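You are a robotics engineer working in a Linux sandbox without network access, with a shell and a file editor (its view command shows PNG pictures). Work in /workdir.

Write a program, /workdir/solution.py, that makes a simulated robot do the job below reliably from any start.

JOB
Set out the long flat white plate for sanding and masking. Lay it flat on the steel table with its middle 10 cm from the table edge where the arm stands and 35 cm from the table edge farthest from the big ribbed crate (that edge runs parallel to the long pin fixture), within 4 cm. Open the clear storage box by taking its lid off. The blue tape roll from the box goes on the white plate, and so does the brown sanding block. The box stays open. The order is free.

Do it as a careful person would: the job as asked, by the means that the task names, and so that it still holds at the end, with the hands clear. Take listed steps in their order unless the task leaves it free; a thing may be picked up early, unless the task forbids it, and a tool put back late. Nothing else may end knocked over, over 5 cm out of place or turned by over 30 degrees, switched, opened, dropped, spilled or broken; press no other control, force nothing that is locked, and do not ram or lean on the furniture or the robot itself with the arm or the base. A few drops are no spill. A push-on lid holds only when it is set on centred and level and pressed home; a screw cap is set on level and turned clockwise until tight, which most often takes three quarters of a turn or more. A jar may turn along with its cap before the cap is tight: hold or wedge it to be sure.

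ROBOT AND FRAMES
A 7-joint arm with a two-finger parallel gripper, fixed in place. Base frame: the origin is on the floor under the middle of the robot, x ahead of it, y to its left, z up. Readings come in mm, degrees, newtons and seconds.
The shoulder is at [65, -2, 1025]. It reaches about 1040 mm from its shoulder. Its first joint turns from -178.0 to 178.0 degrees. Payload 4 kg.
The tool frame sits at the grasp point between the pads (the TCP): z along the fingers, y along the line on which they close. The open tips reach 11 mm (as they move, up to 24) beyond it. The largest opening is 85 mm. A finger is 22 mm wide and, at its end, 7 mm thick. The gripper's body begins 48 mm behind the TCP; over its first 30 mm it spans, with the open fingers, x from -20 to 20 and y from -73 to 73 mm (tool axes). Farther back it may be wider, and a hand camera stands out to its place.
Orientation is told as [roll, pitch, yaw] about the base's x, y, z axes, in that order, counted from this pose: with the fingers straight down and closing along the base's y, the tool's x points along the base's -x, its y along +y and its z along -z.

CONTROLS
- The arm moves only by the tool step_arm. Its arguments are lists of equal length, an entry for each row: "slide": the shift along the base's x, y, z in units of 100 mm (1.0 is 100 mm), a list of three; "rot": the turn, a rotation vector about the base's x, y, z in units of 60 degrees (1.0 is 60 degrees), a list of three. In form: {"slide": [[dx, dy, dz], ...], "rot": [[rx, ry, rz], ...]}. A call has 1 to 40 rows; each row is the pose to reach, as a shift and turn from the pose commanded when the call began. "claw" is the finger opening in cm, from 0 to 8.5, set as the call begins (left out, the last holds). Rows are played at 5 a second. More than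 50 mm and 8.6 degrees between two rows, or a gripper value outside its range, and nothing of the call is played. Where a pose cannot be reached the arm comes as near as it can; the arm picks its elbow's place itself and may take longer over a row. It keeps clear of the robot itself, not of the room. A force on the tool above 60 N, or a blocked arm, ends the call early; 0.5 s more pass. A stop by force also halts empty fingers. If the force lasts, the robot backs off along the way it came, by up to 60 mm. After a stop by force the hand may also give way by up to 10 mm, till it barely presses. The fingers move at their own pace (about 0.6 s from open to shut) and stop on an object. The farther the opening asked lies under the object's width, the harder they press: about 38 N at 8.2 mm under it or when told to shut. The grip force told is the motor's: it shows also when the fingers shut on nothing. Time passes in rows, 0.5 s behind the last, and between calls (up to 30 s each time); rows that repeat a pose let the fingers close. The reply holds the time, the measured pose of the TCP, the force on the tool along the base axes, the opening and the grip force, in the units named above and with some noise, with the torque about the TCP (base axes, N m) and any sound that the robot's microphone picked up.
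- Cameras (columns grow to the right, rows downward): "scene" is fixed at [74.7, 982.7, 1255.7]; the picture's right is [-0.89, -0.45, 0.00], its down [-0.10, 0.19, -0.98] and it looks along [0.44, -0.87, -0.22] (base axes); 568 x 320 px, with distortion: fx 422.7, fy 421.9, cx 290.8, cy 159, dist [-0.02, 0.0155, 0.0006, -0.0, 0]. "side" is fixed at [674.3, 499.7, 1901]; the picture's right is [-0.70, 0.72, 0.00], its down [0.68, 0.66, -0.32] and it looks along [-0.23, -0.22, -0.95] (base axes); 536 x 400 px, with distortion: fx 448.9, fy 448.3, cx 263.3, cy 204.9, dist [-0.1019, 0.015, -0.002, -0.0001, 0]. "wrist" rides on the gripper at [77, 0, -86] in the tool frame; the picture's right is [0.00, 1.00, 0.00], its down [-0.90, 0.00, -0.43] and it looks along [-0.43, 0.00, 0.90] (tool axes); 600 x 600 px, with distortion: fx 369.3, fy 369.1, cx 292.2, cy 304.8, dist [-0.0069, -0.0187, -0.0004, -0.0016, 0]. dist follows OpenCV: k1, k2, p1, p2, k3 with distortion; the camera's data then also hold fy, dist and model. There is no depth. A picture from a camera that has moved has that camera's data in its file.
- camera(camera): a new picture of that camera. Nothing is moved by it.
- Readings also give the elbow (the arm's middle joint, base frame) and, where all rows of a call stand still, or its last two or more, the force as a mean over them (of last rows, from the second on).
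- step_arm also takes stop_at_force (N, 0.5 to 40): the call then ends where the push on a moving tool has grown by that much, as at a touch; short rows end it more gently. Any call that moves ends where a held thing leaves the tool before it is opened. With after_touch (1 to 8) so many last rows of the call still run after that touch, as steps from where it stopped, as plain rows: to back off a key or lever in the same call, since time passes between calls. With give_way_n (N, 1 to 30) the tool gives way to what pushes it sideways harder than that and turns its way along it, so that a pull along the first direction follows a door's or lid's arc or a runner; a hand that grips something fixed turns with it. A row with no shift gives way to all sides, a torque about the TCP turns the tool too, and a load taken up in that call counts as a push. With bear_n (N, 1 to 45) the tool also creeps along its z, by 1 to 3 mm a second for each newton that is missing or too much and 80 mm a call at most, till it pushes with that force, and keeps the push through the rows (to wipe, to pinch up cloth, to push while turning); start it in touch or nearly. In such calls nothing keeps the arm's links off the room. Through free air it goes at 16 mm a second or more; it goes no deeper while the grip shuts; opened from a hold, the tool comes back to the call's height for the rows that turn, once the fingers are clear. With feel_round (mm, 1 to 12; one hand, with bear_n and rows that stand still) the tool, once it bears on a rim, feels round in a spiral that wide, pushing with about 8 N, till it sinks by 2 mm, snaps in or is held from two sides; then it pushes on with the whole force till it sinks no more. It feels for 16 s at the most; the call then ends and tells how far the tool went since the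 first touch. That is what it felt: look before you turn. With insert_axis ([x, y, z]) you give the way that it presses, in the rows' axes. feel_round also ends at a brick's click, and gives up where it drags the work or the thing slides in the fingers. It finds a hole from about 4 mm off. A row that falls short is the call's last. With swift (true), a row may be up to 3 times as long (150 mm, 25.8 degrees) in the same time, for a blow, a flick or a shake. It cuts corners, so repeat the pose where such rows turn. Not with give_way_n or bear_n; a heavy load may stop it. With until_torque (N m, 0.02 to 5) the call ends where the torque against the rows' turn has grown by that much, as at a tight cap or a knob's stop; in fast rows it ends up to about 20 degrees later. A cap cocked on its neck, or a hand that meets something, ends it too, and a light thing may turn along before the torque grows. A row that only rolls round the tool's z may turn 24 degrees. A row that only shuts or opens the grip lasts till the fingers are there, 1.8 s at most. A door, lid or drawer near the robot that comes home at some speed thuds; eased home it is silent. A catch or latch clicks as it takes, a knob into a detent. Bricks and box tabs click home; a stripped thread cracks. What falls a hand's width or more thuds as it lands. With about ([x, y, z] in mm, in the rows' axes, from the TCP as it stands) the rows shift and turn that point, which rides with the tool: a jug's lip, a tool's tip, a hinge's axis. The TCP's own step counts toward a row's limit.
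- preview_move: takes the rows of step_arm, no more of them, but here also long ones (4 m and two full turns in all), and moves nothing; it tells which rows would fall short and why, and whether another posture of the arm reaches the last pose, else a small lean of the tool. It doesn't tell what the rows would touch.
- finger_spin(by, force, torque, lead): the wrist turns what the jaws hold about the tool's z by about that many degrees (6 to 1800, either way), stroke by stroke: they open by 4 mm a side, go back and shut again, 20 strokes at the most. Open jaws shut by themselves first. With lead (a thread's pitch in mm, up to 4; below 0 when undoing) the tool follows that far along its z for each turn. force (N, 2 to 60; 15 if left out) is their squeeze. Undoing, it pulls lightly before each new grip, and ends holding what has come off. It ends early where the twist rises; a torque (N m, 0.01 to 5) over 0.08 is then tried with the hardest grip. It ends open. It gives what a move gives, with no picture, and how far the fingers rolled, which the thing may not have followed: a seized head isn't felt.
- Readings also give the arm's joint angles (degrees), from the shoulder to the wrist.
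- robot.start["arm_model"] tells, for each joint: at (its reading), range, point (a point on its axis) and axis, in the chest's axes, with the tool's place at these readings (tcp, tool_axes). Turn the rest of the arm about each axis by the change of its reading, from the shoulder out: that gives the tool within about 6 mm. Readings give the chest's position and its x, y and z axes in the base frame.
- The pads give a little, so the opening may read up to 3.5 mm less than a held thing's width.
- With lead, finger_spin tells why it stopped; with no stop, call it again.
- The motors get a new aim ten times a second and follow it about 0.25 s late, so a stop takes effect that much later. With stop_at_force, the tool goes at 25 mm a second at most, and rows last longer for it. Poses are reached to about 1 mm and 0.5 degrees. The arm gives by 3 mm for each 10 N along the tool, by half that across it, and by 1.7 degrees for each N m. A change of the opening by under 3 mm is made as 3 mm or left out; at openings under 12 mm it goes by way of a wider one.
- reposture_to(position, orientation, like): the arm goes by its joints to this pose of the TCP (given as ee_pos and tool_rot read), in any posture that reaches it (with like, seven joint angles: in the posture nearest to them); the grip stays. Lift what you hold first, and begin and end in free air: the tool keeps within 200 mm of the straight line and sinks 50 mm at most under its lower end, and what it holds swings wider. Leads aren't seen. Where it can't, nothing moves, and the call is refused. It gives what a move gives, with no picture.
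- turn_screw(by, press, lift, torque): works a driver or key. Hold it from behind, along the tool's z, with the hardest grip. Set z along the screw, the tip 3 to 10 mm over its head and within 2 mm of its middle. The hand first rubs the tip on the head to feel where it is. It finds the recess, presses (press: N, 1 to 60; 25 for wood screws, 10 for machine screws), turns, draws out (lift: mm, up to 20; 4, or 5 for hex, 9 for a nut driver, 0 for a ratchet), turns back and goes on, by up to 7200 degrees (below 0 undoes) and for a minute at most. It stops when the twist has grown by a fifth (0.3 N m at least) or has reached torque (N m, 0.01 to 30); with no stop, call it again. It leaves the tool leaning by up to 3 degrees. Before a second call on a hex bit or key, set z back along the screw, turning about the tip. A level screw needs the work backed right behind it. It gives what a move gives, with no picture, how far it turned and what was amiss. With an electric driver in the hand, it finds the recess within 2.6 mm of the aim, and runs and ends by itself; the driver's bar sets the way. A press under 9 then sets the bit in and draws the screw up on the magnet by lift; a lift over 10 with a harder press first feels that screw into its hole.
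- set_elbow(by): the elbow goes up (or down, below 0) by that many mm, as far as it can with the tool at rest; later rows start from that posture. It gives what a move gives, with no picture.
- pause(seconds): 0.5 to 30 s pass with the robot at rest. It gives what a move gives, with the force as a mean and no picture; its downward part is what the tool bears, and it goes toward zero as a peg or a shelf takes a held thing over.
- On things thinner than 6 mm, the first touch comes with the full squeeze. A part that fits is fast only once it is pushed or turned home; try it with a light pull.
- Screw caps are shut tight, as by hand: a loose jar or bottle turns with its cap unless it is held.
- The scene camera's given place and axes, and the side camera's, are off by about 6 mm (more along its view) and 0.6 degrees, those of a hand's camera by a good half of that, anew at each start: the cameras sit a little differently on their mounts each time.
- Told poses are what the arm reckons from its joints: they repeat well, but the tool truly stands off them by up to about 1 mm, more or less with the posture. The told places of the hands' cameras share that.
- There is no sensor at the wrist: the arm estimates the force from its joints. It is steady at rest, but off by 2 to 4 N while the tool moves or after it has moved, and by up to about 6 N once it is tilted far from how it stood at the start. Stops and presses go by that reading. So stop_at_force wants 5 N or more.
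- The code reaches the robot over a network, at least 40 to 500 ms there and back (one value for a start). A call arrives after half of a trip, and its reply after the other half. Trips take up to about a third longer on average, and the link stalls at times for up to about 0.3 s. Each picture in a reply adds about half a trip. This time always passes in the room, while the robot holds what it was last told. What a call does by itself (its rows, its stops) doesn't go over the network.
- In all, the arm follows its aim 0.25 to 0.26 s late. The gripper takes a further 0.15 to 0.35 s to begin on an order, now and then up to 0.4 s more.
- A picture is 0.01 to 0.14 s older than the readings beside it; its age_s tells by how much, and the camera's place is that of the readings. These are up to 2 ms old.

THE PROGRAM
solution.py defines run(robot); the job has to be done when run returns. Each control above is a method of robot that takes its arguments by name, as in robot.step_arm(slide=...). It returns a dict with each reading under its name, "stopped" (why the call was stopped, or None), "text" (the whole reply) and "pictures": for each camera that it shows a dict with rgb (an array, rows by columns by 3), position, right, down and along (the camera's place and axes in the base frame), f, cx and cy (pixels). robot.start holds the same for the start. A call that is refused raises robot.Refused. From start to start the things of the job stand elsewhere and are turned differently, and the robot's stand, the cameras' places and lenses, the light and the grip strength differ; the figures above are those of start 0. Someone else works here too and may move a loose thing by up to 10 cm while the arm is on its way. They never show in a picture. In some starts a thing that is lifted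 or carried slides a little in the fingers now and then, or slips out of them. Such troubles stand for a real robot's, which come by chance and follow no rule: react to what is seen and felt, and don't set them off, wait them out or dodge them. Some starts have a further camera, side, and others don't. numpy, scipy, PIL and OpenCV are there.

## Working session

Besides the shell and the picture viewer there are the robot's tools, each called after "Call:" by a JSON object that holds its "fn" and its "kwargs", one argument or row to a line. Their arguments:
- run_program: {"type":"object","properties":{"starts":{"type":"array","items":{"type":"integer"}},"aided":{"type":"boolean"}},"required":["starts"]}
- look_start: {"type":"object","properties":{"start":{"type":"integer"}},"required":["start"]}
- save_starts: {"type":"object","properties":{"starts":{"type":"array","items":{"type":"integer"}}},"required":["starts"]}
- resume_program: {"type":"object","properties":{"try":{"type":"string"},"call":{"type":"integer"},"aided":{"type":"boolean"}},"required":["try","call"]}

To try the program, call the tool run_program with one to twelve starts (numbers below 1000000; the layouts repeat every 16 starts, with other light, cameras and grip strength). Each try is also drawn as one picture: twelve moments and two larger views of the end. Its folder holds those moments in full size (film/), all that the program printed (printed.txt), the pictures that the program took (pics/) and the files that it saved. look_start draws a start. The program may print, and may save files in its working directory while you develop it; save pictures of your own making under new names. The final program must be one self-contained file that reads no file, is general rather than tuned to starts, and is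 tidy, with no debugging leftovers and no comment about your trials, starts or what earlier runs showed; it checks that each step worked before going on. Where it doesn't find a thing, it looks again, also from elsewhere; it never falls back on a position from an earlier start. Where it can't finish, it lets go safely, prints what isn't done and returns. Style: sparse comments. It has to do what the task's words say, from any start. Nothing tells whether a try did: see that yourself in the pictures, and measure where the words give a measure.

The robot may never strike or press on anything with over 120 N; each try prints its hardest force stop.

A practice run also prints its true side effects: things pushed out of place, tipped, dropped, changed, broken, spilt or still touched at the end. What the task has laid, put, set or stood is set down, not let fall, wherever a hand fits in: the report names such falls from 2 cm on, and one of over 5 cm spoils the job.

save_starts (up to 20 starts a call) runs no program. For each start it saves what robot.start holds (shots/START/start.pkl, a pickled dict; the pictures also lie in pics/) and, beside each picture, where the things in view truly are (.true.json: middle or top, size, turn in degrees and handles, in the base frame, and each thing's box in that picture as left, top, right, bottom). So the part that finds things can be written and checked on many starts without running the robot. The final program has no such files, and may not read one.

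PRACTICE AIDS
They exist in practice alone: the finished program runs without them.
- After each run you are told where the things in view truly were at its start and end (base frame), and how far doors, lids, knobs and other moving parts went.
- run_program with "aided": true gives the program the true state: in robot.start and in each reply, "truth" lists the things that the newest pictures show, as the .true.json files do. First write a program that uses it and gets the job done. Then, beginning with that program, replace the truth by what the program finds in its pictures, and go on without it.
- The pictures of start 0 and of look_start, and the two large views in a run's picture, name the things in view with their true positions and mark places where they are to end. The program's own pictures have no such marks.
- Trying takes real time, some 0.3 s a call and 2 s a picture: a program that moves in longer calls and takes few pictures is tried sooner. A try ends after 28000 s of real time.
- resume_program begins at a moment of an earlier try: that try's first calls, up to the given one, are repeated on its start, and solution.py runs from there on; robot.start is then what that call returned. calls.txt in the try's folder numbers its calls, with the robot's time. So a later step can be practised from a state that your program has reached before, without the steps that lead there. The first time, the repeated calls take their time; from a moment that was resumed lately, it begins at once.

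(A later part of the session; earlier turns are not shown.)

```bash
cd /workdir && ls && wc -l src/*.py && cat src/a_head.py src/b_arm.py
```

```text
__pycache__
ds.py
e1.py
e2.py
ed.py
ev.py
exp.py
falls.py
geo.py
k1.py
kin.py
ks.py
lib0.py
mk.sh
mkd.sh
mkx.sh
mont.py
pics
plan_test.py
pv.py
reach.py
runs
sd.sh
shots
sm.sh
solution.py
src
src_old
src_old2
start0
summ.py
summ2.py
t1.py
t2.py
t3.py
t4.py
t5.py
t6.py
t7.py
t8.py
t9.py
tq.sh
tr.sh
tz.sh
v
x1.py
x2.py
  143 src/a_head.py
   17 src/aided.py
  163 src/b_arm.py
  357 src/c_eye.py
  521 src/d_job.py
   85 src/dev.py
 1286 total
"""Lay the white plate out, open the storage box, and put the tape roll and the sanding block on the plate.

Lengths are in mm and angles in degrees. A pose is [x, y, z, heading, lean, roll]: the heading points from
the fingers to the hand camera, the lean tips the fingers that way, and the roll tips them sideways.
"""
from contextlib import suppress
from dataclasses import dataclass, replace
from itertools import chain, islice, product

import cv2
import numpy as np
from scipy.ndimage import map_coordinates
from scipy.optimize import minimize
from scipy.spatial.transform import Rotation

TABLE_Z = 900.0
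TABLE = (570.0, 960.0, 0.0)  # the part of the top that is free of fixtures
GOAL = (100.0, 350.0)  # from the near edge and from the edge farthest from the crate

PLATE = (460.0, 76.0, 6.0)
LID = (378.0, 224.0, 17.0)
BOX = (353.0, 207.0, 126.0)
TAPE = (74.0, 74.0, 24.0)
BLOCK = (110.0, 62.0, 30.0)
DISH = (150.0, 150.0, 42.0)
LID_TOP = TABLE_Z + 135
LID_OVERHANG = 11.0  # beyond the box's wall
NAMES = {TABLE: 'table', PLATE: 'plate', LID: 'lid', BOX: 'box', TAPE: 'tape roll', BLOCK: 'sanding block',
         DISH: 'dish'}

SHOULDER = np.array([60.0, 0.0, 1025.0])
UPPER_ARM, FOREARM, HAND = 420.0, 314.0, 309.5
OPEN = 85.0
CAMERA_PLACE = np.array([76.5, 0.0, -85.7])
CAMERA_AIM = np.array([-0.29, 0.0, 0.957])
UP = np.array([0.0, 0.0, 1.0])
FLIP = np.diag([1.0, -1.0, -1.0])
ZERO_ROTATION = np.diag([-1.0, 1.0, -1.0])


class Trouble(Exception):
    """A step did not work out."""


class Crowded(Trouble):
    """A thing lies where the hand has no room to take it."""


def wrap(angle, period=360.0):
    return (angle + period / 2) % period - period / 2


def direction(angle):
    return np.array([np.cos(np.radians(angle)), np.sin(np.radians(angle))])


def azimuth(point):
    return np.degrees(np.arctan2(point[1] - SHOULDER[1], point[0] - SHOULDER[0]))


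def facing(angle, wanted, period=180.0):
    """The equivalent of an angle that lies nearest to the wanted one."""
    return wanted + wrap(angle - wanted, period)


@dataclass
class Thing:
    """A block or disc, placed by the middle of its top. Its length lies along the angle."""
    xy: np.ndarray
    top: float
    angle: float
    size: tuple
    slope: float = 0.0
    bank: float = 0.0

    @property
    def centre(self):
        return np.r_[self.xy, self.top]

    @property
    def frame(self):
        return Rotation.from_euler('ZYX', [self.angle, -self.slope, self.bank], degrees=True).as_matrix()

    @property
    def axes(self):
        return np.array([direction(self.angle), direction(self.angle + 90)])

    @property
    def round(self):
        return self.size[0] == self.size[1]

    @property
    def level(self):
        return replace(self, slope=0.0, bank=0.0)

    @property
    def tilt(self):
        return np.hypot(self.slope, self.bank)

    @property
    def peak(self):
        return self.top + np.abs(self.frame[2, :2]) @ self.size[:2] / 2

    @property
    def bottom(self):
        return self.top - self.size[2]

    def moved(self, shift):
        return replace(self, xy=self.xy + shift[:2], top=self.top + shift[2])

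    def local(self, points):
        return (np.asarray(points)[..., :2] - self.xy) @ self.axes.T

    def world(self, points):
        return np.asarray(points) @ self.axes + self.xy

    def distance(self, points):
        """Horizontal distance from the outline, below 0 inside it."""
        local = self.local(points)
        if self.round:
            return np.linalg.norm(local, axis=-1) - self.size[0] / 2
        beyond = np.abs(local) - np.array(self.size[:2]) / 2
        return np.linalg.norm(np.maximum(beyond, 0), axis=-1) + np.minimum(beyond.max(axis=-1), 0)

    def height(self, points):
        """The height of the top's plane above points, within the heights that the top has."""
        normal = self.frame[:, 2]
        rise = -(np.asarray(points)[..., :2] - self.xy) @ normal[:2] / normal[2]
        return np.minimum(self.top + rise, self.peak)

    def extent(self, axis):
        return np.abs(self.axes @ axis) @ self.size[:2] / 2

    def gap(self, other):
        """The least horizontal room between two things."""
        if other.round:
            return self.distance(other.xy) - other.size[0] / 2
        if self.round:
            return other.gap(self)
        return np.max([np.abs((self.xy - other.xy) @ axis) - self.extent(axis) - other.extent(axis)
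                       for axis in (*self.axes, *other.axes)], axis=0)


def rotation(pose):
    return Rotation.from_euler('ZXY', [pose[3], pose[5], -pose[4]], degrees=True).as_matrix() @ FLIP


def as_pose(position, matrix):
    heading, roll, lean = Rotation.from_matrix(matrix @ FLIP).as_euler('ZXY', degrees=True)
    return np.r_[position, facing(heading, azimuth(position), 360), -lean, roll]


def tilted(pose, thing):
    """A pose that was planned for a level thing, tipped along with that thing."""
    tip = thing.frame @ thing.level.frame.T
    return as_pose(thing.centre + tip @ (pose[:3] - thing.centre), tip @ rotation(pose))


def shifted(pose, offset):
    return np.r_[pose[:3] + offset, pose[3:]]


def drawn_back(pose, distance):
    return shifted(pose, rotation(pose)[:, 2] * -distance)


def at_height(pose, z):
    return np.r_[pose[:2], z, pose[3:]]


def tip_length(opening):
    return np.interp(opening, [0, 20, 40, 60, 76, 85], [24.2, 23.8, 22, 18.5, 14.5, 11])


def hand_points(opening):
    """Points all through the fingers, their links, the gripper's body and its camera, in the tool frame."""
    half, tip = opening / 2, tip_length(opening)
    parts = (((-11, 11), (half, half + 9), (tip - 12, tip)), ((-11, 11), (half, half + 18), (tip - 30, tip - 12)),
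             ((-15, 15), (half, half + 30), (-48, tip - 30)), ((-20, 20), (0, 73), (-78, -48)),
             ((-40, 40), (0, 42), (-150, -80)), ((40, 97), (0, 28), (-130, -84)))
    points = np.array([point for part in parts for point in product(
        *(np.linspace(low, high, int((high - low) / 9) + 2) for low, high in part))])
    return np.vstack([points, points * [1, -1, 1]])


def reachable(pose):
    """Whether the arm gets there with its elbow up, its wrist bent and some range to spare."""
    fingers = rotation(pose)[:, 2]
    wrist = pose[:3] - HAND * fingers - SHOULDER
    span = np.linalg.norm(wrist)
    if not 255 < span < 722 or np.hypot(*wrist[:2]) < 130 or abs(pose[3] - azimuth(pose)) > 150:
        return False
    line = wrist / span
    rise = UP - line * line[2]
    along = (UPPER_ARM ** 2 - FOREARM ** 2 + span ** 2) / (2 * span)
    elbow = line * along + rise / np.linalg.norm(rise) * np.sqrt(UPPER_ARM ** 2 - along ** 2)
    return np.cos(np.radians(111)) < (wrist - elbow) @ fingers / FOREARM < np.cos(np.radians(13))


def raised(pose, z):
    """The pose at a height of z or more, moved radially if that brings it within reach."""
    high = at_height(pose, max(z, pose[2]))
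    outward = np.r_[direction(azimuth(pose)), 0]
    options = (shifted(high, outward * shift) for shift in sorted(range(-200, 201, 10), key=abs))
    return next(filter(reachable, options), high)


def viewpoint(target, distance, heading=None):
    """A pose whose camera sees the target above the fingers, as steeply as reach allows."""
    heading = azimuth(target) if heading is None else heading
    for scale in (1, 0.85, 0.7):
        for lean in sorted(range(-10, 70, 4), key=lambda value: abs(value - 20)):
            pose = np.array([0, 0, 0, heading, lean, 0], float)
            pose[:3] = target - rotation(pose) @ (CAMERA_PLACE + CAMERA_AIM * distance * scale)
            if reachable(pose):
                return pose
    raise Trouble('no viewpoint within reach')


class Arm:
    def __init__(self, robot):
        self.robot = robot
        self.reading = robot.start
        self.clear_z = LID_TOP + 65

    @property
    def pose(self):
        matrix = Rotation.from_euler('xyz', self.reading['tool_rot'], degrees=True).as_matrix() @ ZERO_ROTATION
        return as_pose(np.array(self.reading['ee_pos'], float), matrix)

    @property
    def opening(self):
        return self.reading['grip_width']

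    def call(self, control, **arguments):
        """Run a control. True if it ended at a touch that was asked for."""
        try:
            self.reading = control(**arguments)
        except self.robot.Refused as refusal:
            raise Trouble(f'a move was refused: {refusal}') from refusal
        reason = self.reading['stopped']
        if reason and 'as much as was asked' not in reason:
            raise Trouble(reason)
        return bool(reason)

    def play(self, poses, **options):
        start = self.pose
        turns = [Rotation.from_matrix(rotation(pose) @ rotation(start).T).as_rotvec(degrees=True) for pose in poses]
        touched = self.call(self.robot.step_arm, slide=[((pose[:3] - start[:3]) / 100).tolist() for pose in poses],
                            rot=[(turn / 60).tolist() for turn in turns], **options)
        if not touched and np.linalg.norm(self.pose[:3] - poses[-1][:3]) > 12:
            raise Trouble('the arm fell short of a pose')
        return touched

    def follow(self, path, step=30.0, **options):
        """Go through poses at an even pace, with a gentle start and end."""
        path = np.array([self.pose, *path])
        changes = np.diff(path, axis=0)
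        rows = np.maximum(np.linalg.norm(changes[:, :3], axis=1) / step, np.abs(changes[:, 3:]).sum(axis=1) / 5.5)
        marks = np.r_[0, np.cumsum(rows + 1e-6)]
        count = int(marks[-1]) + 1
        shares = np.arange(1, count + 1) / count
        if count > 3 and 'stop_at_force' not in options:
            shares = np.r_[0.3 / count, shares[:-1], 1 - 0.3 / count, 1]
        poses = np.array([np.interp(shares * marks[-1], marks, column) for column in path.T]).T
        return any(self.play(poses[first:first + 36], **options) for first in range(0, len(poses), 36))

    def move(self, goal, step=30.0, **options):
        return self.follow([goal], step, **options)

    def feel(self, goal, force=6.0):
        """Go slowly toward a pose. True if something was touched on the way."""
        return self.move(goal, step=4.0, stop_at_force=force)

    def rise(self, height, step=15.0):
        self.move(shifted(self.pose, UP * height), step)

    def reposture(self, goal):
        """Go to a pose with the elbow up and the joints near the middle of their ranges."""
        bearing = azimuth(goal)
        angles = Rotation.from_matrix(rotation(goal) @ ZERO_ROTATION).as_euler('xyz', degrees=True)
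        fingers_down = -np.degrees(np.arcsin(rotation(goal)[2, 2]))
        joints = [bearing, 15, 0, 80, 0, max(25, fingers_down), goal[3] - bearing]
        self.call(self.robot.reposture_to, position=goal[:3].tolist(), orientation=angles.tolist(), like=joints)

    def approach(self, goal):
        """Go to a pose close to things, touching none of them."""
        if self.move(goal, step=10.0, stop_at_force=10.0):
            raise Trouble('the hand met something on its way')

    def travel(self, goal):
        """Go to a pose by way of a height that clears what stands on the table."""
        if self.pose[2] < self.clear_z - 3:
            self.move(raised(self.pose, self.clear_z), 40)
        self.move(raised(goal, self.clear_z), 40)
        if goal[2] < self.clear_z:
            self.approach(goal)

    def grip(self, opening):
        self.play([self.pose] * 3, claw=opening / 10)

    def picture(self):
        self.call(self.robot.pause, seconds=0.5)
        return self.robot.camera(camera='wrist')['pictures']['wrist']
```

```bash
cd /workdir && cat src/d_job.py
```

```text
SURVEY = ((560, 66, 1330, 32), (560, 30, 1330, 32), (480, 5, 1340, 32), (380, 35, 1270, 20))
WIDER_SURVEY = ((480, -25, 1340, 32), (620, 12, 1250, 48), (620, 48, 1250, 48), (420, 80, 1300, 24))
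HOVER = 50.0
PITCH = 36.0  # of the fingers and the lid between them, below the horizontal
GAP = 56.0  # between the rim and a lid that lies too far back on the box: room for a finger
ATTEMPTS, ROUNDS = 8, 4


def polar_pose(radius, bearing, z, lean):
    return np.r_[SHOULDER[:2] + radius * direction(bearing), z, bearing, lean, 0]


def over(xy, z, heading, lean, opening=OPEN):
    """The pose that has the fingertips above a point, reaching down to a height."""
    along, across = direction(lean)
    tip = tip_length(opening)
    return np.r_[xy - direction(heading) * tip * across, z + tip * along + 11 * abs(across), heading, lean, 0]


class LidGrip:
    """Poses that pinch the middle of a lid's long edge, one finger under its skirt and one on top."""

    def __init__(self, hook, side):
        self.hook, self.side = hook, side  # the fingers' pitch as they take hold, and the side of the camera
        self.depth = (LID_OVERHANG - 0.7) / np.cos(np.radians(hook))
        self.wide = self.pinch(hook) + 16

    def pinch(self, angle):
        """The opening at which the pads meet a lid that lies at an angle to them."""
        cosine, sine = direction(angle)
        return (LID[2] + self.depth * sine) / cosine

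    def pose(self, tip, heading, pitch, opening):
        """The pose that puts the tip of the lower pad at a point, the fingers pointing along the heading."""
        pose = np.r_[tip, heading + 90 * self.side, 0, (pitch - 90) * self.side]
        return drawn_back(shifted(pose, rotation(pose)[:, 1] * self.side * opening / 2), tip_length(opening))

    def under(self, edge, heading, reach):
        """The open hand, its lower fingertip so far beyond the edge and a little below it."""
        drop = self.depth * np.sin(np.radians(self.hook)) + 3.5
        return self.pose(edge + np.r_[direction(heading) * reach, -drop], heading, self.hook, self.wide)

    def hinged(self, edge, heading, tilt, hinge=(LID[1], 0), pitch=PITCH, opening=None):
        """The pose at the edge of a lid that is tilted about a hinge, given as (ahead, above) of that edge."""
        cosine, sine = direction(tilt)
        forward = hinge[0] * (1 - cosine) - hinge[1] * sine + self.depth * direction(pitch)[0]
        upward = hinge[1] * (1 - cosine) + hinge[0] * sine - self.depth * direction(pitch)[1]
        return self.pose(edge + np.r_[direction(heading) * forward, upward], heading, pitch,
                         opening or self.pinch(pitch - tilt))

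    def opening_arc(self, edge, heading):
        ahead = np.r_[direction(heading), 0]
        return [self.hinged(edge + ahead * 6 * tilt / PITCH, heading, tilt, (LID[1] - 9, 8),
                            np.interp(tilt, (5, PITCH), (self.hook, PITCH)))
                for tilt in np.r_[0, 0.3, 0.6, 1, 1.5, 2, 3, 4, 5, np.linspace(6, PITCH, 22)]]

    def laying_arc(self, pose):
        """From a pose at which the lid's far edge has come down."""
        heading = pose[3] - 90 * self.side
        ahead = np.r_[direction(heading), 0]
        edge = (pose - self.hinged(np.zeros(3), heading, PITCH))[:3]
        return [self.hinged(edge + ahead * 20 * (1 - tilt / PITCH), heading, tilt, opening=45)
                for tilt in np.linspace(PITCH - 4.5, 5.5, 14)]


def near_edge(lid):
    """The bottom middle of the long edge that faces the robot, and the heading from there across the lid."""
    heading = facing(lid.angle + 90, azimuth(lid.xy))
    return np.r_[lid.xy - direction(heading) * LID[1] / 2, lid.bottom], heading


def lid_grip(lid, least=PITCH):
    edge, heading = near_edge(lid)
    for side, hook in product((1, -1), np.arange(least, 53, 2)):
        grip = LidGrip(hook, side)
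        poses = [tilted(pose, lid) for pose in (grip.under(edge, heading, 0), *grip.opening_arc(edge, heading))]
        if all(map(reachable, (*poses, drawn_back(poses[0], 20), shifted(poses[-1], UP * 40)))):
            return grip
    raise Trouble('the lid is out of reach')


def box_under(lid):
    return Thing(lid.xy, TABLE_Z + BOX[2], lid.angle, BOX)


class Job:
    def __init__(self, robot):
        self.arm = Arm(robot)
        self.eye = Eye(self.arm)
        self.things = {}
        self.held = self.lid_grip = None
        self.set_down = set()

    # Looking

    def survey(self):
        """Find everything from high above."""
        self.stand_off()
        views = []
        for places in (SURVEY, WIDER_SURVEY):
            views += self.eye.look(*(polar_pose(*place) for place in places))
            for size in (TABLE, PLATE, LID, DISH, BLOCK):
                if size not in self.things:
                    self.note(find(size, views, searches=1))
                if size == PLATE and size in self.things:
                    for view in views:
                        view.hide(self.things[PLATE])
            missing = [NAMES[size] for size in (TABLE, PLATE, LID) if size not in self.things]
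            if not missing:
                lid = self.note(fit(replace(self.things[LID].level, top=LID_TOP), views, 3))
                return self.note(box_under(lid))
        raise Trouble(f'the {missing[0]} was not found')

    def note(self, thing):
        if thing:
            self.things[thing.size] = thing
            self.arm.clear_z = max(LID_TOP, *(other.peak - 6 for other in self.things.values())) + 65
        return thing

    def seek(self, size, distance):
        """Find a thing again: first where it was, then from two sides, then from all round."""
        near = self.things.get(size)
        aim = near or self.things.get(DISH if size == BLOCK else BOX, self.things[BOX])
        views = self.eye.look(viewpoint(aim.centre, distance))
        found = find(size, views, near)
        if not found or found.tilt:
            near = found or near
            aim = near or aim
            aside = np.r_[direction(azimuth(aim.xy) + 90) * distance / 4, 0]
            views = self.eye.look(*(viewpoint(aim.centre + side * aside, distance + 60) for side in (-1, 1)))
            found = find(size, views, near)
        for places in (SURVEY, WIDER_SURVEY):
            if not found:
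                views = self.eye.look(*(polar_pose(*place) for place in places))
                found = find(size, views) or find(size, views, near)
        if not found:
            raise Trouble(f'the {NAMES[size]} was not found')
        return self.note(found)

    # Room

    def others(self, *sizes):
        return [thing for size, thing in self.things.items() if size not in (TABLE, *sizes)]

    def hand_room(self, pose, points, *sizes):
        """The least room beside or under the hand, among all things but those named."""
        points, room = pose[:3] + points @ rotation(pose).T, np.inf
        for thing in self.others(*sizes):
            beside = thing.distance(points)
            if thing.size in (BOX, DISH):
                beside = np.abs(beside) - 5
            room = min(room, np.maximum(beside, points[:, 2] - thing.height(points)).min())
        return room

    @property
    def goal(self):
        return self.things[TABLE].world([GOAL[0], -GOAL[1]])

    def plate_spot(self):
        """At the goal, clear of other things, and as nearly along the table's edge as room allows."""
        table = self.things[TABLE]
        shifts = np.array([(0, 0)] + [direction(angle) * size for angle in range(0, 360, 30) for size in (7, 14)])
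        others = self.others(PLATE, *(size for size in (TAPE, BLOCK) if self.on_plate(self.things.get(size))))
        options = []
        for turn in range(-90, 90, 5):
            spots = Thing(self.goal + shifts, TABLE_Z + PLATE[2], table.angle + 90 + turn, PLATE)
            room = np.min([spots.gap(other) for other in others], axis=0)
            cost = 10 * np.maximum(0, 18 - room) + 1.5 * np.linalg.norm(shifts, axis=1) + abs(turn)
            best = cost.argmin()
            if room[best] > 4:
                options.append((cost[best], replace(spots, xy=spots.xy[best])))
        if not options:
            raise Trouble('there is no room for the plate')
        options.sort(key=lambda option: option[0])
        if self.lid_grip:
            return options[0][1]
        grip, chosen, lowest = lid_grip(self.things[LID]), None, np.inf
        for cost, spot in options:
            if cost < lowest:
                cost += 4 * max(0, 22 - self.lid_spot(spot, grip)[1])
                if cost < lowest:
                    chosen, lowest = spot, cost
        return chosen

    def table_room(self, places, others):
        """The room that a thing would have on the table, at each of many places."""
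        table = self.things[TABLE]
        depth, along = table.local(places.xy).T
        deep, long = map(places.extent, table.axes)
        return np.min([depth - deep / 2 - 40, TABLE[0] - depth - deep, 25 - (along + long) / 3, TABLE[1] + along - long,
                       *(places.gap(other) for other in others)], axis=0)

    def lid_spot(self, plate, grip):
        """The roomiest place on the bare table where the hand can lay the lid, and how much room it has."""
        table, box = self.things[TABLE], self.things[BOX]
        places = table.world(list(product(range(130, 460, 10), range(-800, -120, 10))))
        others = [plate] + self.others(PLATE, LID)
        options = []
        for turn in range(0, 61, 10):
            heading = table.angle + turn
            lids = Thing(places, TABLE_Z + LID[2], heading + 90, LID)
            hands = Thing(places - direction(heading) * (LID[1] / 2 + 25), 0, heading, (50, 40, 0))
            room = np.min([self.table_room(lids, others), lids.gap(box) - 18,
                           *(hands.gap(other) - min(98, 1.5 * (other.top - TABLE_Z - 6)) for other in others)], axis=0)
            worth = np.minimum(room, 45) - 0.1 * turn - 0.02 * box.distance(places)
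            options += [(worth[i], room[i], replace(lids, xy=places[i])) for i in np.flatnonzero(room > 3)]
        for _, room, spot in sorted(options, key=lambda option: -option[0]):
            poses = [grip.hinged(*near_edge(spot), tilt) for tilt in (0, PITCH)]
            if all(map(reachable, poses + [shifted(poses[1], UP * 160)])):
                return spot, room
        return None, 0

    def spot_on_plate(self, size):
        """A place on the plate that leaves its middle free, the tape to the left and the block to the right."""
        plate = self.things[PLATE]
        angle = facing(plate.angle, 90)
        spots = [Thing(plate.xy + direction(angle) * side * along, plate.top + size[2], angle, size)
                 for side in ((1, -1) if size == TAPE else (-1, 1)) for along in (size[0] / 2 + 20, 150, 20)]
        return max(spots, key=lambda spot: min(20, *(spot.gap(other) for other in self.others(PLATE, size))))

    def on_plate(self, thing):
        plate = self.things[PLATE]
        return bool(thing) and plate.distance(thing.xy) < -15 and abs(thing.bottom - plate.top) < 14

    # Carrying the plate, the tape and the block

    def grasp(self, thing, spot):
        """The poses that take a thing by its middle and that set it on a spot."""
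        bearing = azimuth(thing.xy)
        turns = range(0, 360, 15) if thing.round else (0, 180)
        there = azimuth(spot.xy) if thing.round else facing(spot.angle, azimuth(spot.xy) + 20)
        height = 0 if thing.size == PLATE else 0.4 * thing.size[2]
        options = []
        for turn, lean in product(turns, range(-30, 41, 2)):
            take = tilted(over(thing.xy, thing.bottom + height, thing.angle + turn, lean), thing)
            options.append((abs(lean) + abs(take[3] - bearing - 10) / 6, take,
                            over(spot.xy, spot.bottom + height, there, lean)))
        hand = hand_points(OPEN)
        beneath = [size for size in (PLATE, LID) if self.bears(size, thing)]
        best, lowest = None, np.inf
        for cost, take, put in sorted(options, key=lambda option: option[0]):
            hover = drawn_back(take, HOVER)
            if cost < lowest and all(map(reachable, (take, hover, put, *(shifted(pose, UP * 80) for pose in (take, put))))):
                room = min(16, *(self.hand_room(pose, hand, thing.size, *beneath) for pose in (take, hover)))
                if room > -3 and cost + 4 * (16 - room) < lowest:
                    best, lowest = (take, put), cost + 4 * (16 - room)
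        if best is None:
            raise Crowded(f'the hand cannot get at the {NAMES[thing.size]}')
        return best

    def bears(self, size, thing):
        base = self.things[size]
        return base.distance(thing.xy) < 0 and base.top < thing.top

    def carrying_path(self, thing, spot, take, put):
        """Poses from one place to the other that keep the load a little above whatever is under it."""
        count = int(max(np.linalg.norm(put[:2] - take[:2]) / 20, abs(put[3] - take[3]) / 4)) + 2
        shares = np.linspace(0, 1, count)
        others = [other for other in self.others(thing.size) if thing.size != PLATE or not self.on_plate(other)]
        footprint = (max(thing.size[0], 151), 150, 0)
        floors = []
        for share in shares:
            load = Thing(take[:2] + share * (put - take)[:2], 0, take[3] + share * (put - take)[3], footprint)
            floors.append(max([spot.bottom] + [other.peak for other in others if load.gap(other) < 25]))
        floors[0] = max(floors[0], thing.bottom)
        bottoms = np.max(np.array(floors) - 14 * np.abs(np.subtract.outer(range(count), range(count))), axis=1) + 25
        bottoms += (thing.peak - thing.top) * (1 - shares)
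        return [at_height(take + share * (put - take), put[2] - spot.bottom + bottom)
                for share, bottom in zip(shares, bottoms)]

    def close_in(self, thing, spot):
        """Hover over a thing until it is seen right under the fingers."""
        for _ in range(4):
            take, put = self.grasp(thing, spot)
            seen = find(thing.size, self.eye.look(drawn_back(take, HOVER)), thing)
            if not seen:
                break
            seen, shift = self.note(seen), np.linalg.norm(seen.centre - thing.centre)
            if shift < 7:
                if not thing.tilt and not seen.tilt and thing.round:
                    seen.angle = thing.angle
                return seen
            thing = seen
        raise Trouble(f'the {NAMES[thing.size]} is no longer where it was')

    def transfer(self, thing, spot):
        arm, name = self.arm, NAMES[thing.size]
        try:
            thing = self.close_in(thing, spot)
            take, put = self.grasp(thing, spot)
        except Crowded:
            return self.push_free(self.things[thing.size], 45)
        normal = thing.frame[:, 2]
        arm.approach(drawn_back(take, thing.size[2] * 0.6 + 16))
        touched = arm.feel(drawn_back(take, -6 if thing.size == PLATE else 0))
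        height = (arm.pose - take)[:3] @ normal
        if height > (3.5 if thing.size == PLATE else 6):
            raise Trouble(f'a finger landed on something beside the {name}')
        if thing.size == PLATE:  # the tips grow longer as they close
            growth = tip_length(PLATE[1]) - tip_length(OPEN)
            arm.move(drawn_back(arm.pose, growth - 0.3 if touched else 6))
        seen = find(thing.size, self.eye.look(), thing, searches=0)
        if not seen or np.linalg.norm(seen.xy - thing.xy) > 12:
            raise Trouble(f'the {name} is no longer where it was')
        self.set_down.discard(thing.size)
        self.held = thing
        arm.grip(0)
        if abs(arm.opening - thing.size[1]) > 6:
            raise Trouble(f'the {name} is not between the fingers')
        arm.move(drawn_back(arm.pose, 15 if thing.size == PLATE else 30), step=10)
        path = self.carrying_path(thing, spot, arm.pose, put)
        arm.move(at_height(arm.pose, max(path[0][2], arm.pose[2])), step=14)
        arm.follow(path, step=22)
        arm.move(shifted(put, UP * 25), step=15)
        if not arm.feel(shifted(put, UP * -14)):
            raise Trouble(f'the {name} met nothing to rest on')
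        arm.grip(OPEN)
        self.held = None
        self.note(spot)
        self.set_down.add(thing.size)
        arm.rise(45)

    # The lid

    def hook_lid(self, lid, grip):
        """Put one finger under the lid's near edge. Returns the edge as it was felt."""
        arm = self.arm
        edge, heading = near_edge(lid)
        entry, deep = (tilted(grip.under(edge, heading, reach), lid) for reach in (4, 15))
        arm.reposture(raised(drawn_back(entry, HOVER), arm.clear_z + 110))
        seen = fit(lid, self.eye.look(), 3)
        if np.linalg.norm(seen.xy - lid.xy) > 12:
            raise Trouble('the lid is no longer where it was')
        arm.move(shifted(drawn_back(entry, HOVER), UP * 40), claw=grip.wide / 10)
        arm.approach(drawn_back(entry, HOVER))
        if arm.feel(entry, 8) and np.linalg.norm((arm.pose - entry)[:3]) > 6:
            raise Trouble('a finger did not get under the lid')
        if arm.feel(deep, 5):
            reach = 4 + (arm.pose - entry)[:2] @ direction(heading)
            return edge + np.r_[direction(heading) * np.clip(reach - LID_OVERHANG, -5, 4), 0]
        return edge

    def lift_lid(self, lid, grip):
        """Pinch the lid's near edge, swing it up about its far edge, and lay it on the table."""
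        arm = self.arm
        spot, _ = self.lid_spot(self.things[PLATE], grip)
        if spot is None:
            raise Trouble('there is no room for the lid')
        heading = near_edge(lid)[1]
        arc = [tilted(pose, lid) for pose in grip.opening_arc(self.hook_lid(lid, grip), heading)]
        arm.move(arc[0], step=4)
        self.held, self.lid_grip = lid, grip
        arm.grip(0)
        arm.play(arc[1:])
        if abs(arm.opening - LID[2]) > 5:
            raise Trouble('the lid is not between the fingers')
        down = grip.hinged(*near_edge(spot), PITCH)
        down = shifted(down, np.r_[direction(near_edge(spot)[1]) * -15, 0])
        high = down[2] + BOX[2] + 32
        free = at_height(shifted(arm.pose, np.r_[direction(heading) * 4, 0]), max(arm.pose[2] + 27, high - 15))
        back = np.r_[free[:2] - direction(heading) * 60, high, facing(heading + 90 * grip.side, down[3], 360), down[4:]]
        arm.follow([free, back], step=14)
        arm.move(at_height(down, high), step=20)
        arm.move(shifted(down, UP * 30), step=20)
        arm.feel(down)
        self.lay_lid()
        self.note(spot)
        self.stand_off()

    def lay_lid(self):
        """Let the lid's near edge down on the lower finger, then draw the finger out."""
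        arm = self.arm
        ahead = np.r_[direction(arm.pose[3] - 90 * self.lid_grip.side), 0]
        arc = self.lid_grip.laying_arc(arm.pose)
        arm.grip(45)
        if not arm.play(arc, stop_at_force=10):
            arm.feel(shifted(arm.pose, UP * -28), 5)
        self.held = None
        arm.move(shifted(arm.pose, ahead * -30 + UP * 1.5), step=4)
        arm.move(shifted(arm.pose, ahead * -15 + UP * 80))

    # Pushing what has fallen

    def pushing_poses(self, thing, shift):
        """Where the closed fingertips begin and end a push on a thing's side, or None if they have no room."""
        way = shift / np.linalg.norm(shift)
        reach = thing.size[0] / 2 if thing.round else 0.5 / np.max(np.abs(thing.axes @ way) / thing.size[:2])
        contact, start = thing.xy - way * reach, thing.xy - way * (reach + 28)
        floor = max([TABLE_Z] + [other.height(contact) for other in self.others(thing.size)
                                 if other.distance([start, contact]).min() < 14])
        z = max(thing.height(contact) - 14, floor + 2.5)
        hand = hand_points(0)
        for lean, turn in product(range(0, 41, 8), (0, 90, -90)):
            first, last = (over(xy, z, azimuth(start) + turn, lean, 0) for xy in (start, contact - way * 11 + shift))
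            if (z < thing.height(contact) - 2 and all(map(reachable, (first, last, shifted(first, UP * 80)))) and
                    min(self.hand_room(pose, hand, thing.size) for pose in (first, (first + last) / 2, last)) > 2):
                return first, last
        return None

    def push(self, thing, shifts):
        """Push a thing by the first of some shifts that the hand has room for."""
        arm = self.arm
        poses = next(filter(None, (self.pushing_poses(thing, shift) for shift in shifts)), None)
        if not poses:
            raise Trouble(f'the hand cannot get at the {NAMES[thing.size]}')
        arm.move(raised(arm.pose, arm.clear_z))
        arm.grip(0)
        arm.travel(poses[0])
        self.set_down.discard(thing.size)
        arm.move(poses[1], step=5, stop_at_force=12)
        stroke = (arm.pose - poses[0])[:3]
        self.note(thing.moved(stroke))
        arm.move(shifted(arm.pose, UP * 40 - stroke * 0.1))
        self.stand_off()

    def push_free(self, thing, wanted):
        """Push a thing the shortest way to where it has the wanted room all round."""
        shifts = np.array([direction(thing.angle + turn) * length
                           for length in range(20, 240, 20) for turn in range(0, 360, 15)])
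        now, halfway, room = (self.table_room(replace(thing, xy=thing.xy + shifts * share), self.others(thing.size))
                              for share in (0, 0.5, 1))
        order = np.argsort(0.05 * np.linalg.norm(shifts, axis=1) - np.minimum(room, wanted))
        self.push(thing, [shifts[i] for i in order if room[i] > now[i] + 5 and halfway[i] > min(now[i], 0) - 5])

    # The steps: each looks first, and returns True if it finds nothing to do

    def lay_plate(self):
        plate = self.seek(PLATE, 330)
        if np.linalg.norm(plate.xy - self.goal) < 24 and plate.peak < TABLE_Z + PLATE[2] + 5:
            if PLATE in self.set_down or self.on_plate(self.things.get(TAPE)):
                self.note(replace(plate, top=TABLE_Z + PLATE[2]))
                return True
        return self.transfer(plate, self.plate_spot())

    def open_box(self):
        lid = self.seek(LID, 400)
        if lid.peak < TABLE_Z + 70:
            return lid.gap(self.things[PLATE]) > 0 or self.push_free(lid, 15)
        if not lid.tilt and abs(lid.top - LID_TOP) < 6:
            lid = self.note(replace(lid, top=LID_TOP))
            if not self.lid_grip:
                self.note(box_under(lid))
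        edge, heading = near_edge(lid)
        overhang = self.things[BOX].distance(edge)
        if overhang > 3:
            return self.lift_lid(lid, lid_grip(lid))
        if overhang < 5 - GAP:
            return self.lift_lid(lid, lid_grip(lid, 50))
        return self.push(lid, [direction(heading) * (GAP + 5 + overhang)])

    def put_on_plate(self, size):
        thing = self.seek(size, 280)
        if size in self.set_down and self.on_plate(thing):
            return True
        return self.transfer(thing, self.spot_on_plate(size))

    # Keeping order

    def stand_off(self):
        """Open the hand, high up and in the arm's usual posture."""
        self.arm.move(raised(self.arm.pose, self.arm.clear_z + 110), 40)
        self.arm.grip(OPEN)
        self.arm.reposture(polar_pose(480, azimuth(self.arm.pose), 1300, 24))

    def release(self):
        """Set down what is still held, and take note of where it has got to."""
        arm, thing = self.arm, self.held
        if not thing:
            return
        self.held = None
        thing.xy = arm.pose[:2] + (rotation(arm.pose)[:2, 2] * LID[1] / 1.6 if thing.size == LID else 0)
        arm.grip(0)
        if arm.opening > 6:
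            with suppress(Trouble):
                arm.feel(at_height(arm.pose, TABLE_Z))
            if thing.size == LID:
                self.lay_lid()
            else:
                arm.grip(OPEN)

    def let_go(self):
        for stage in (self.release, lambda: self.arm.move(drawn_back(self.arm.pose, 45), step=10), self.stand_off):
            with suppress(Trouble):
                stage()

    def achieve(self, step):
        """Repeat a step until it finds nothing to do. Returns how many attempts that took, or None if it fails."""
        for attempt in range(ATTEMPTS):
            try:
                if step():
                    return attempt
            except Trouble as trouble:
                print(f'Interrupted: {trouble}')
                self.let_go()
        return None

    def run(self):
        """Go through the steps until a whole round finds nothing to do. Returns the steps that are not done."""
        steps = {'laying the plate out': self.lay_plate, 'taking the lid off': self.open_box,
                 'putting the tape roll on the plate': lambda: self.put_on_plate(TAPE),
                 'putting the sanding block on the plate': lambda: self.put_on_plate(BLOCK)}
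        failed = []
        if self.achieve(self.survey) is None:
            return list(steps)
        for _ in range(ROUNDS):
            worked = False
            for name, step in steps.items():
                attempts = 0 if name in failed else self.achieve(step)
                if attempts is None:
                    if step == self.lay_plate:
                        return list(steps)
                    failed.append(name)
                worked |= attempts != 0
            if not worked:
                break
        return failed


def run(robot):
    undone = Job(robot).run()
    print('Not done: ' + '; '.join(undone) if undone else 'Done.')
```

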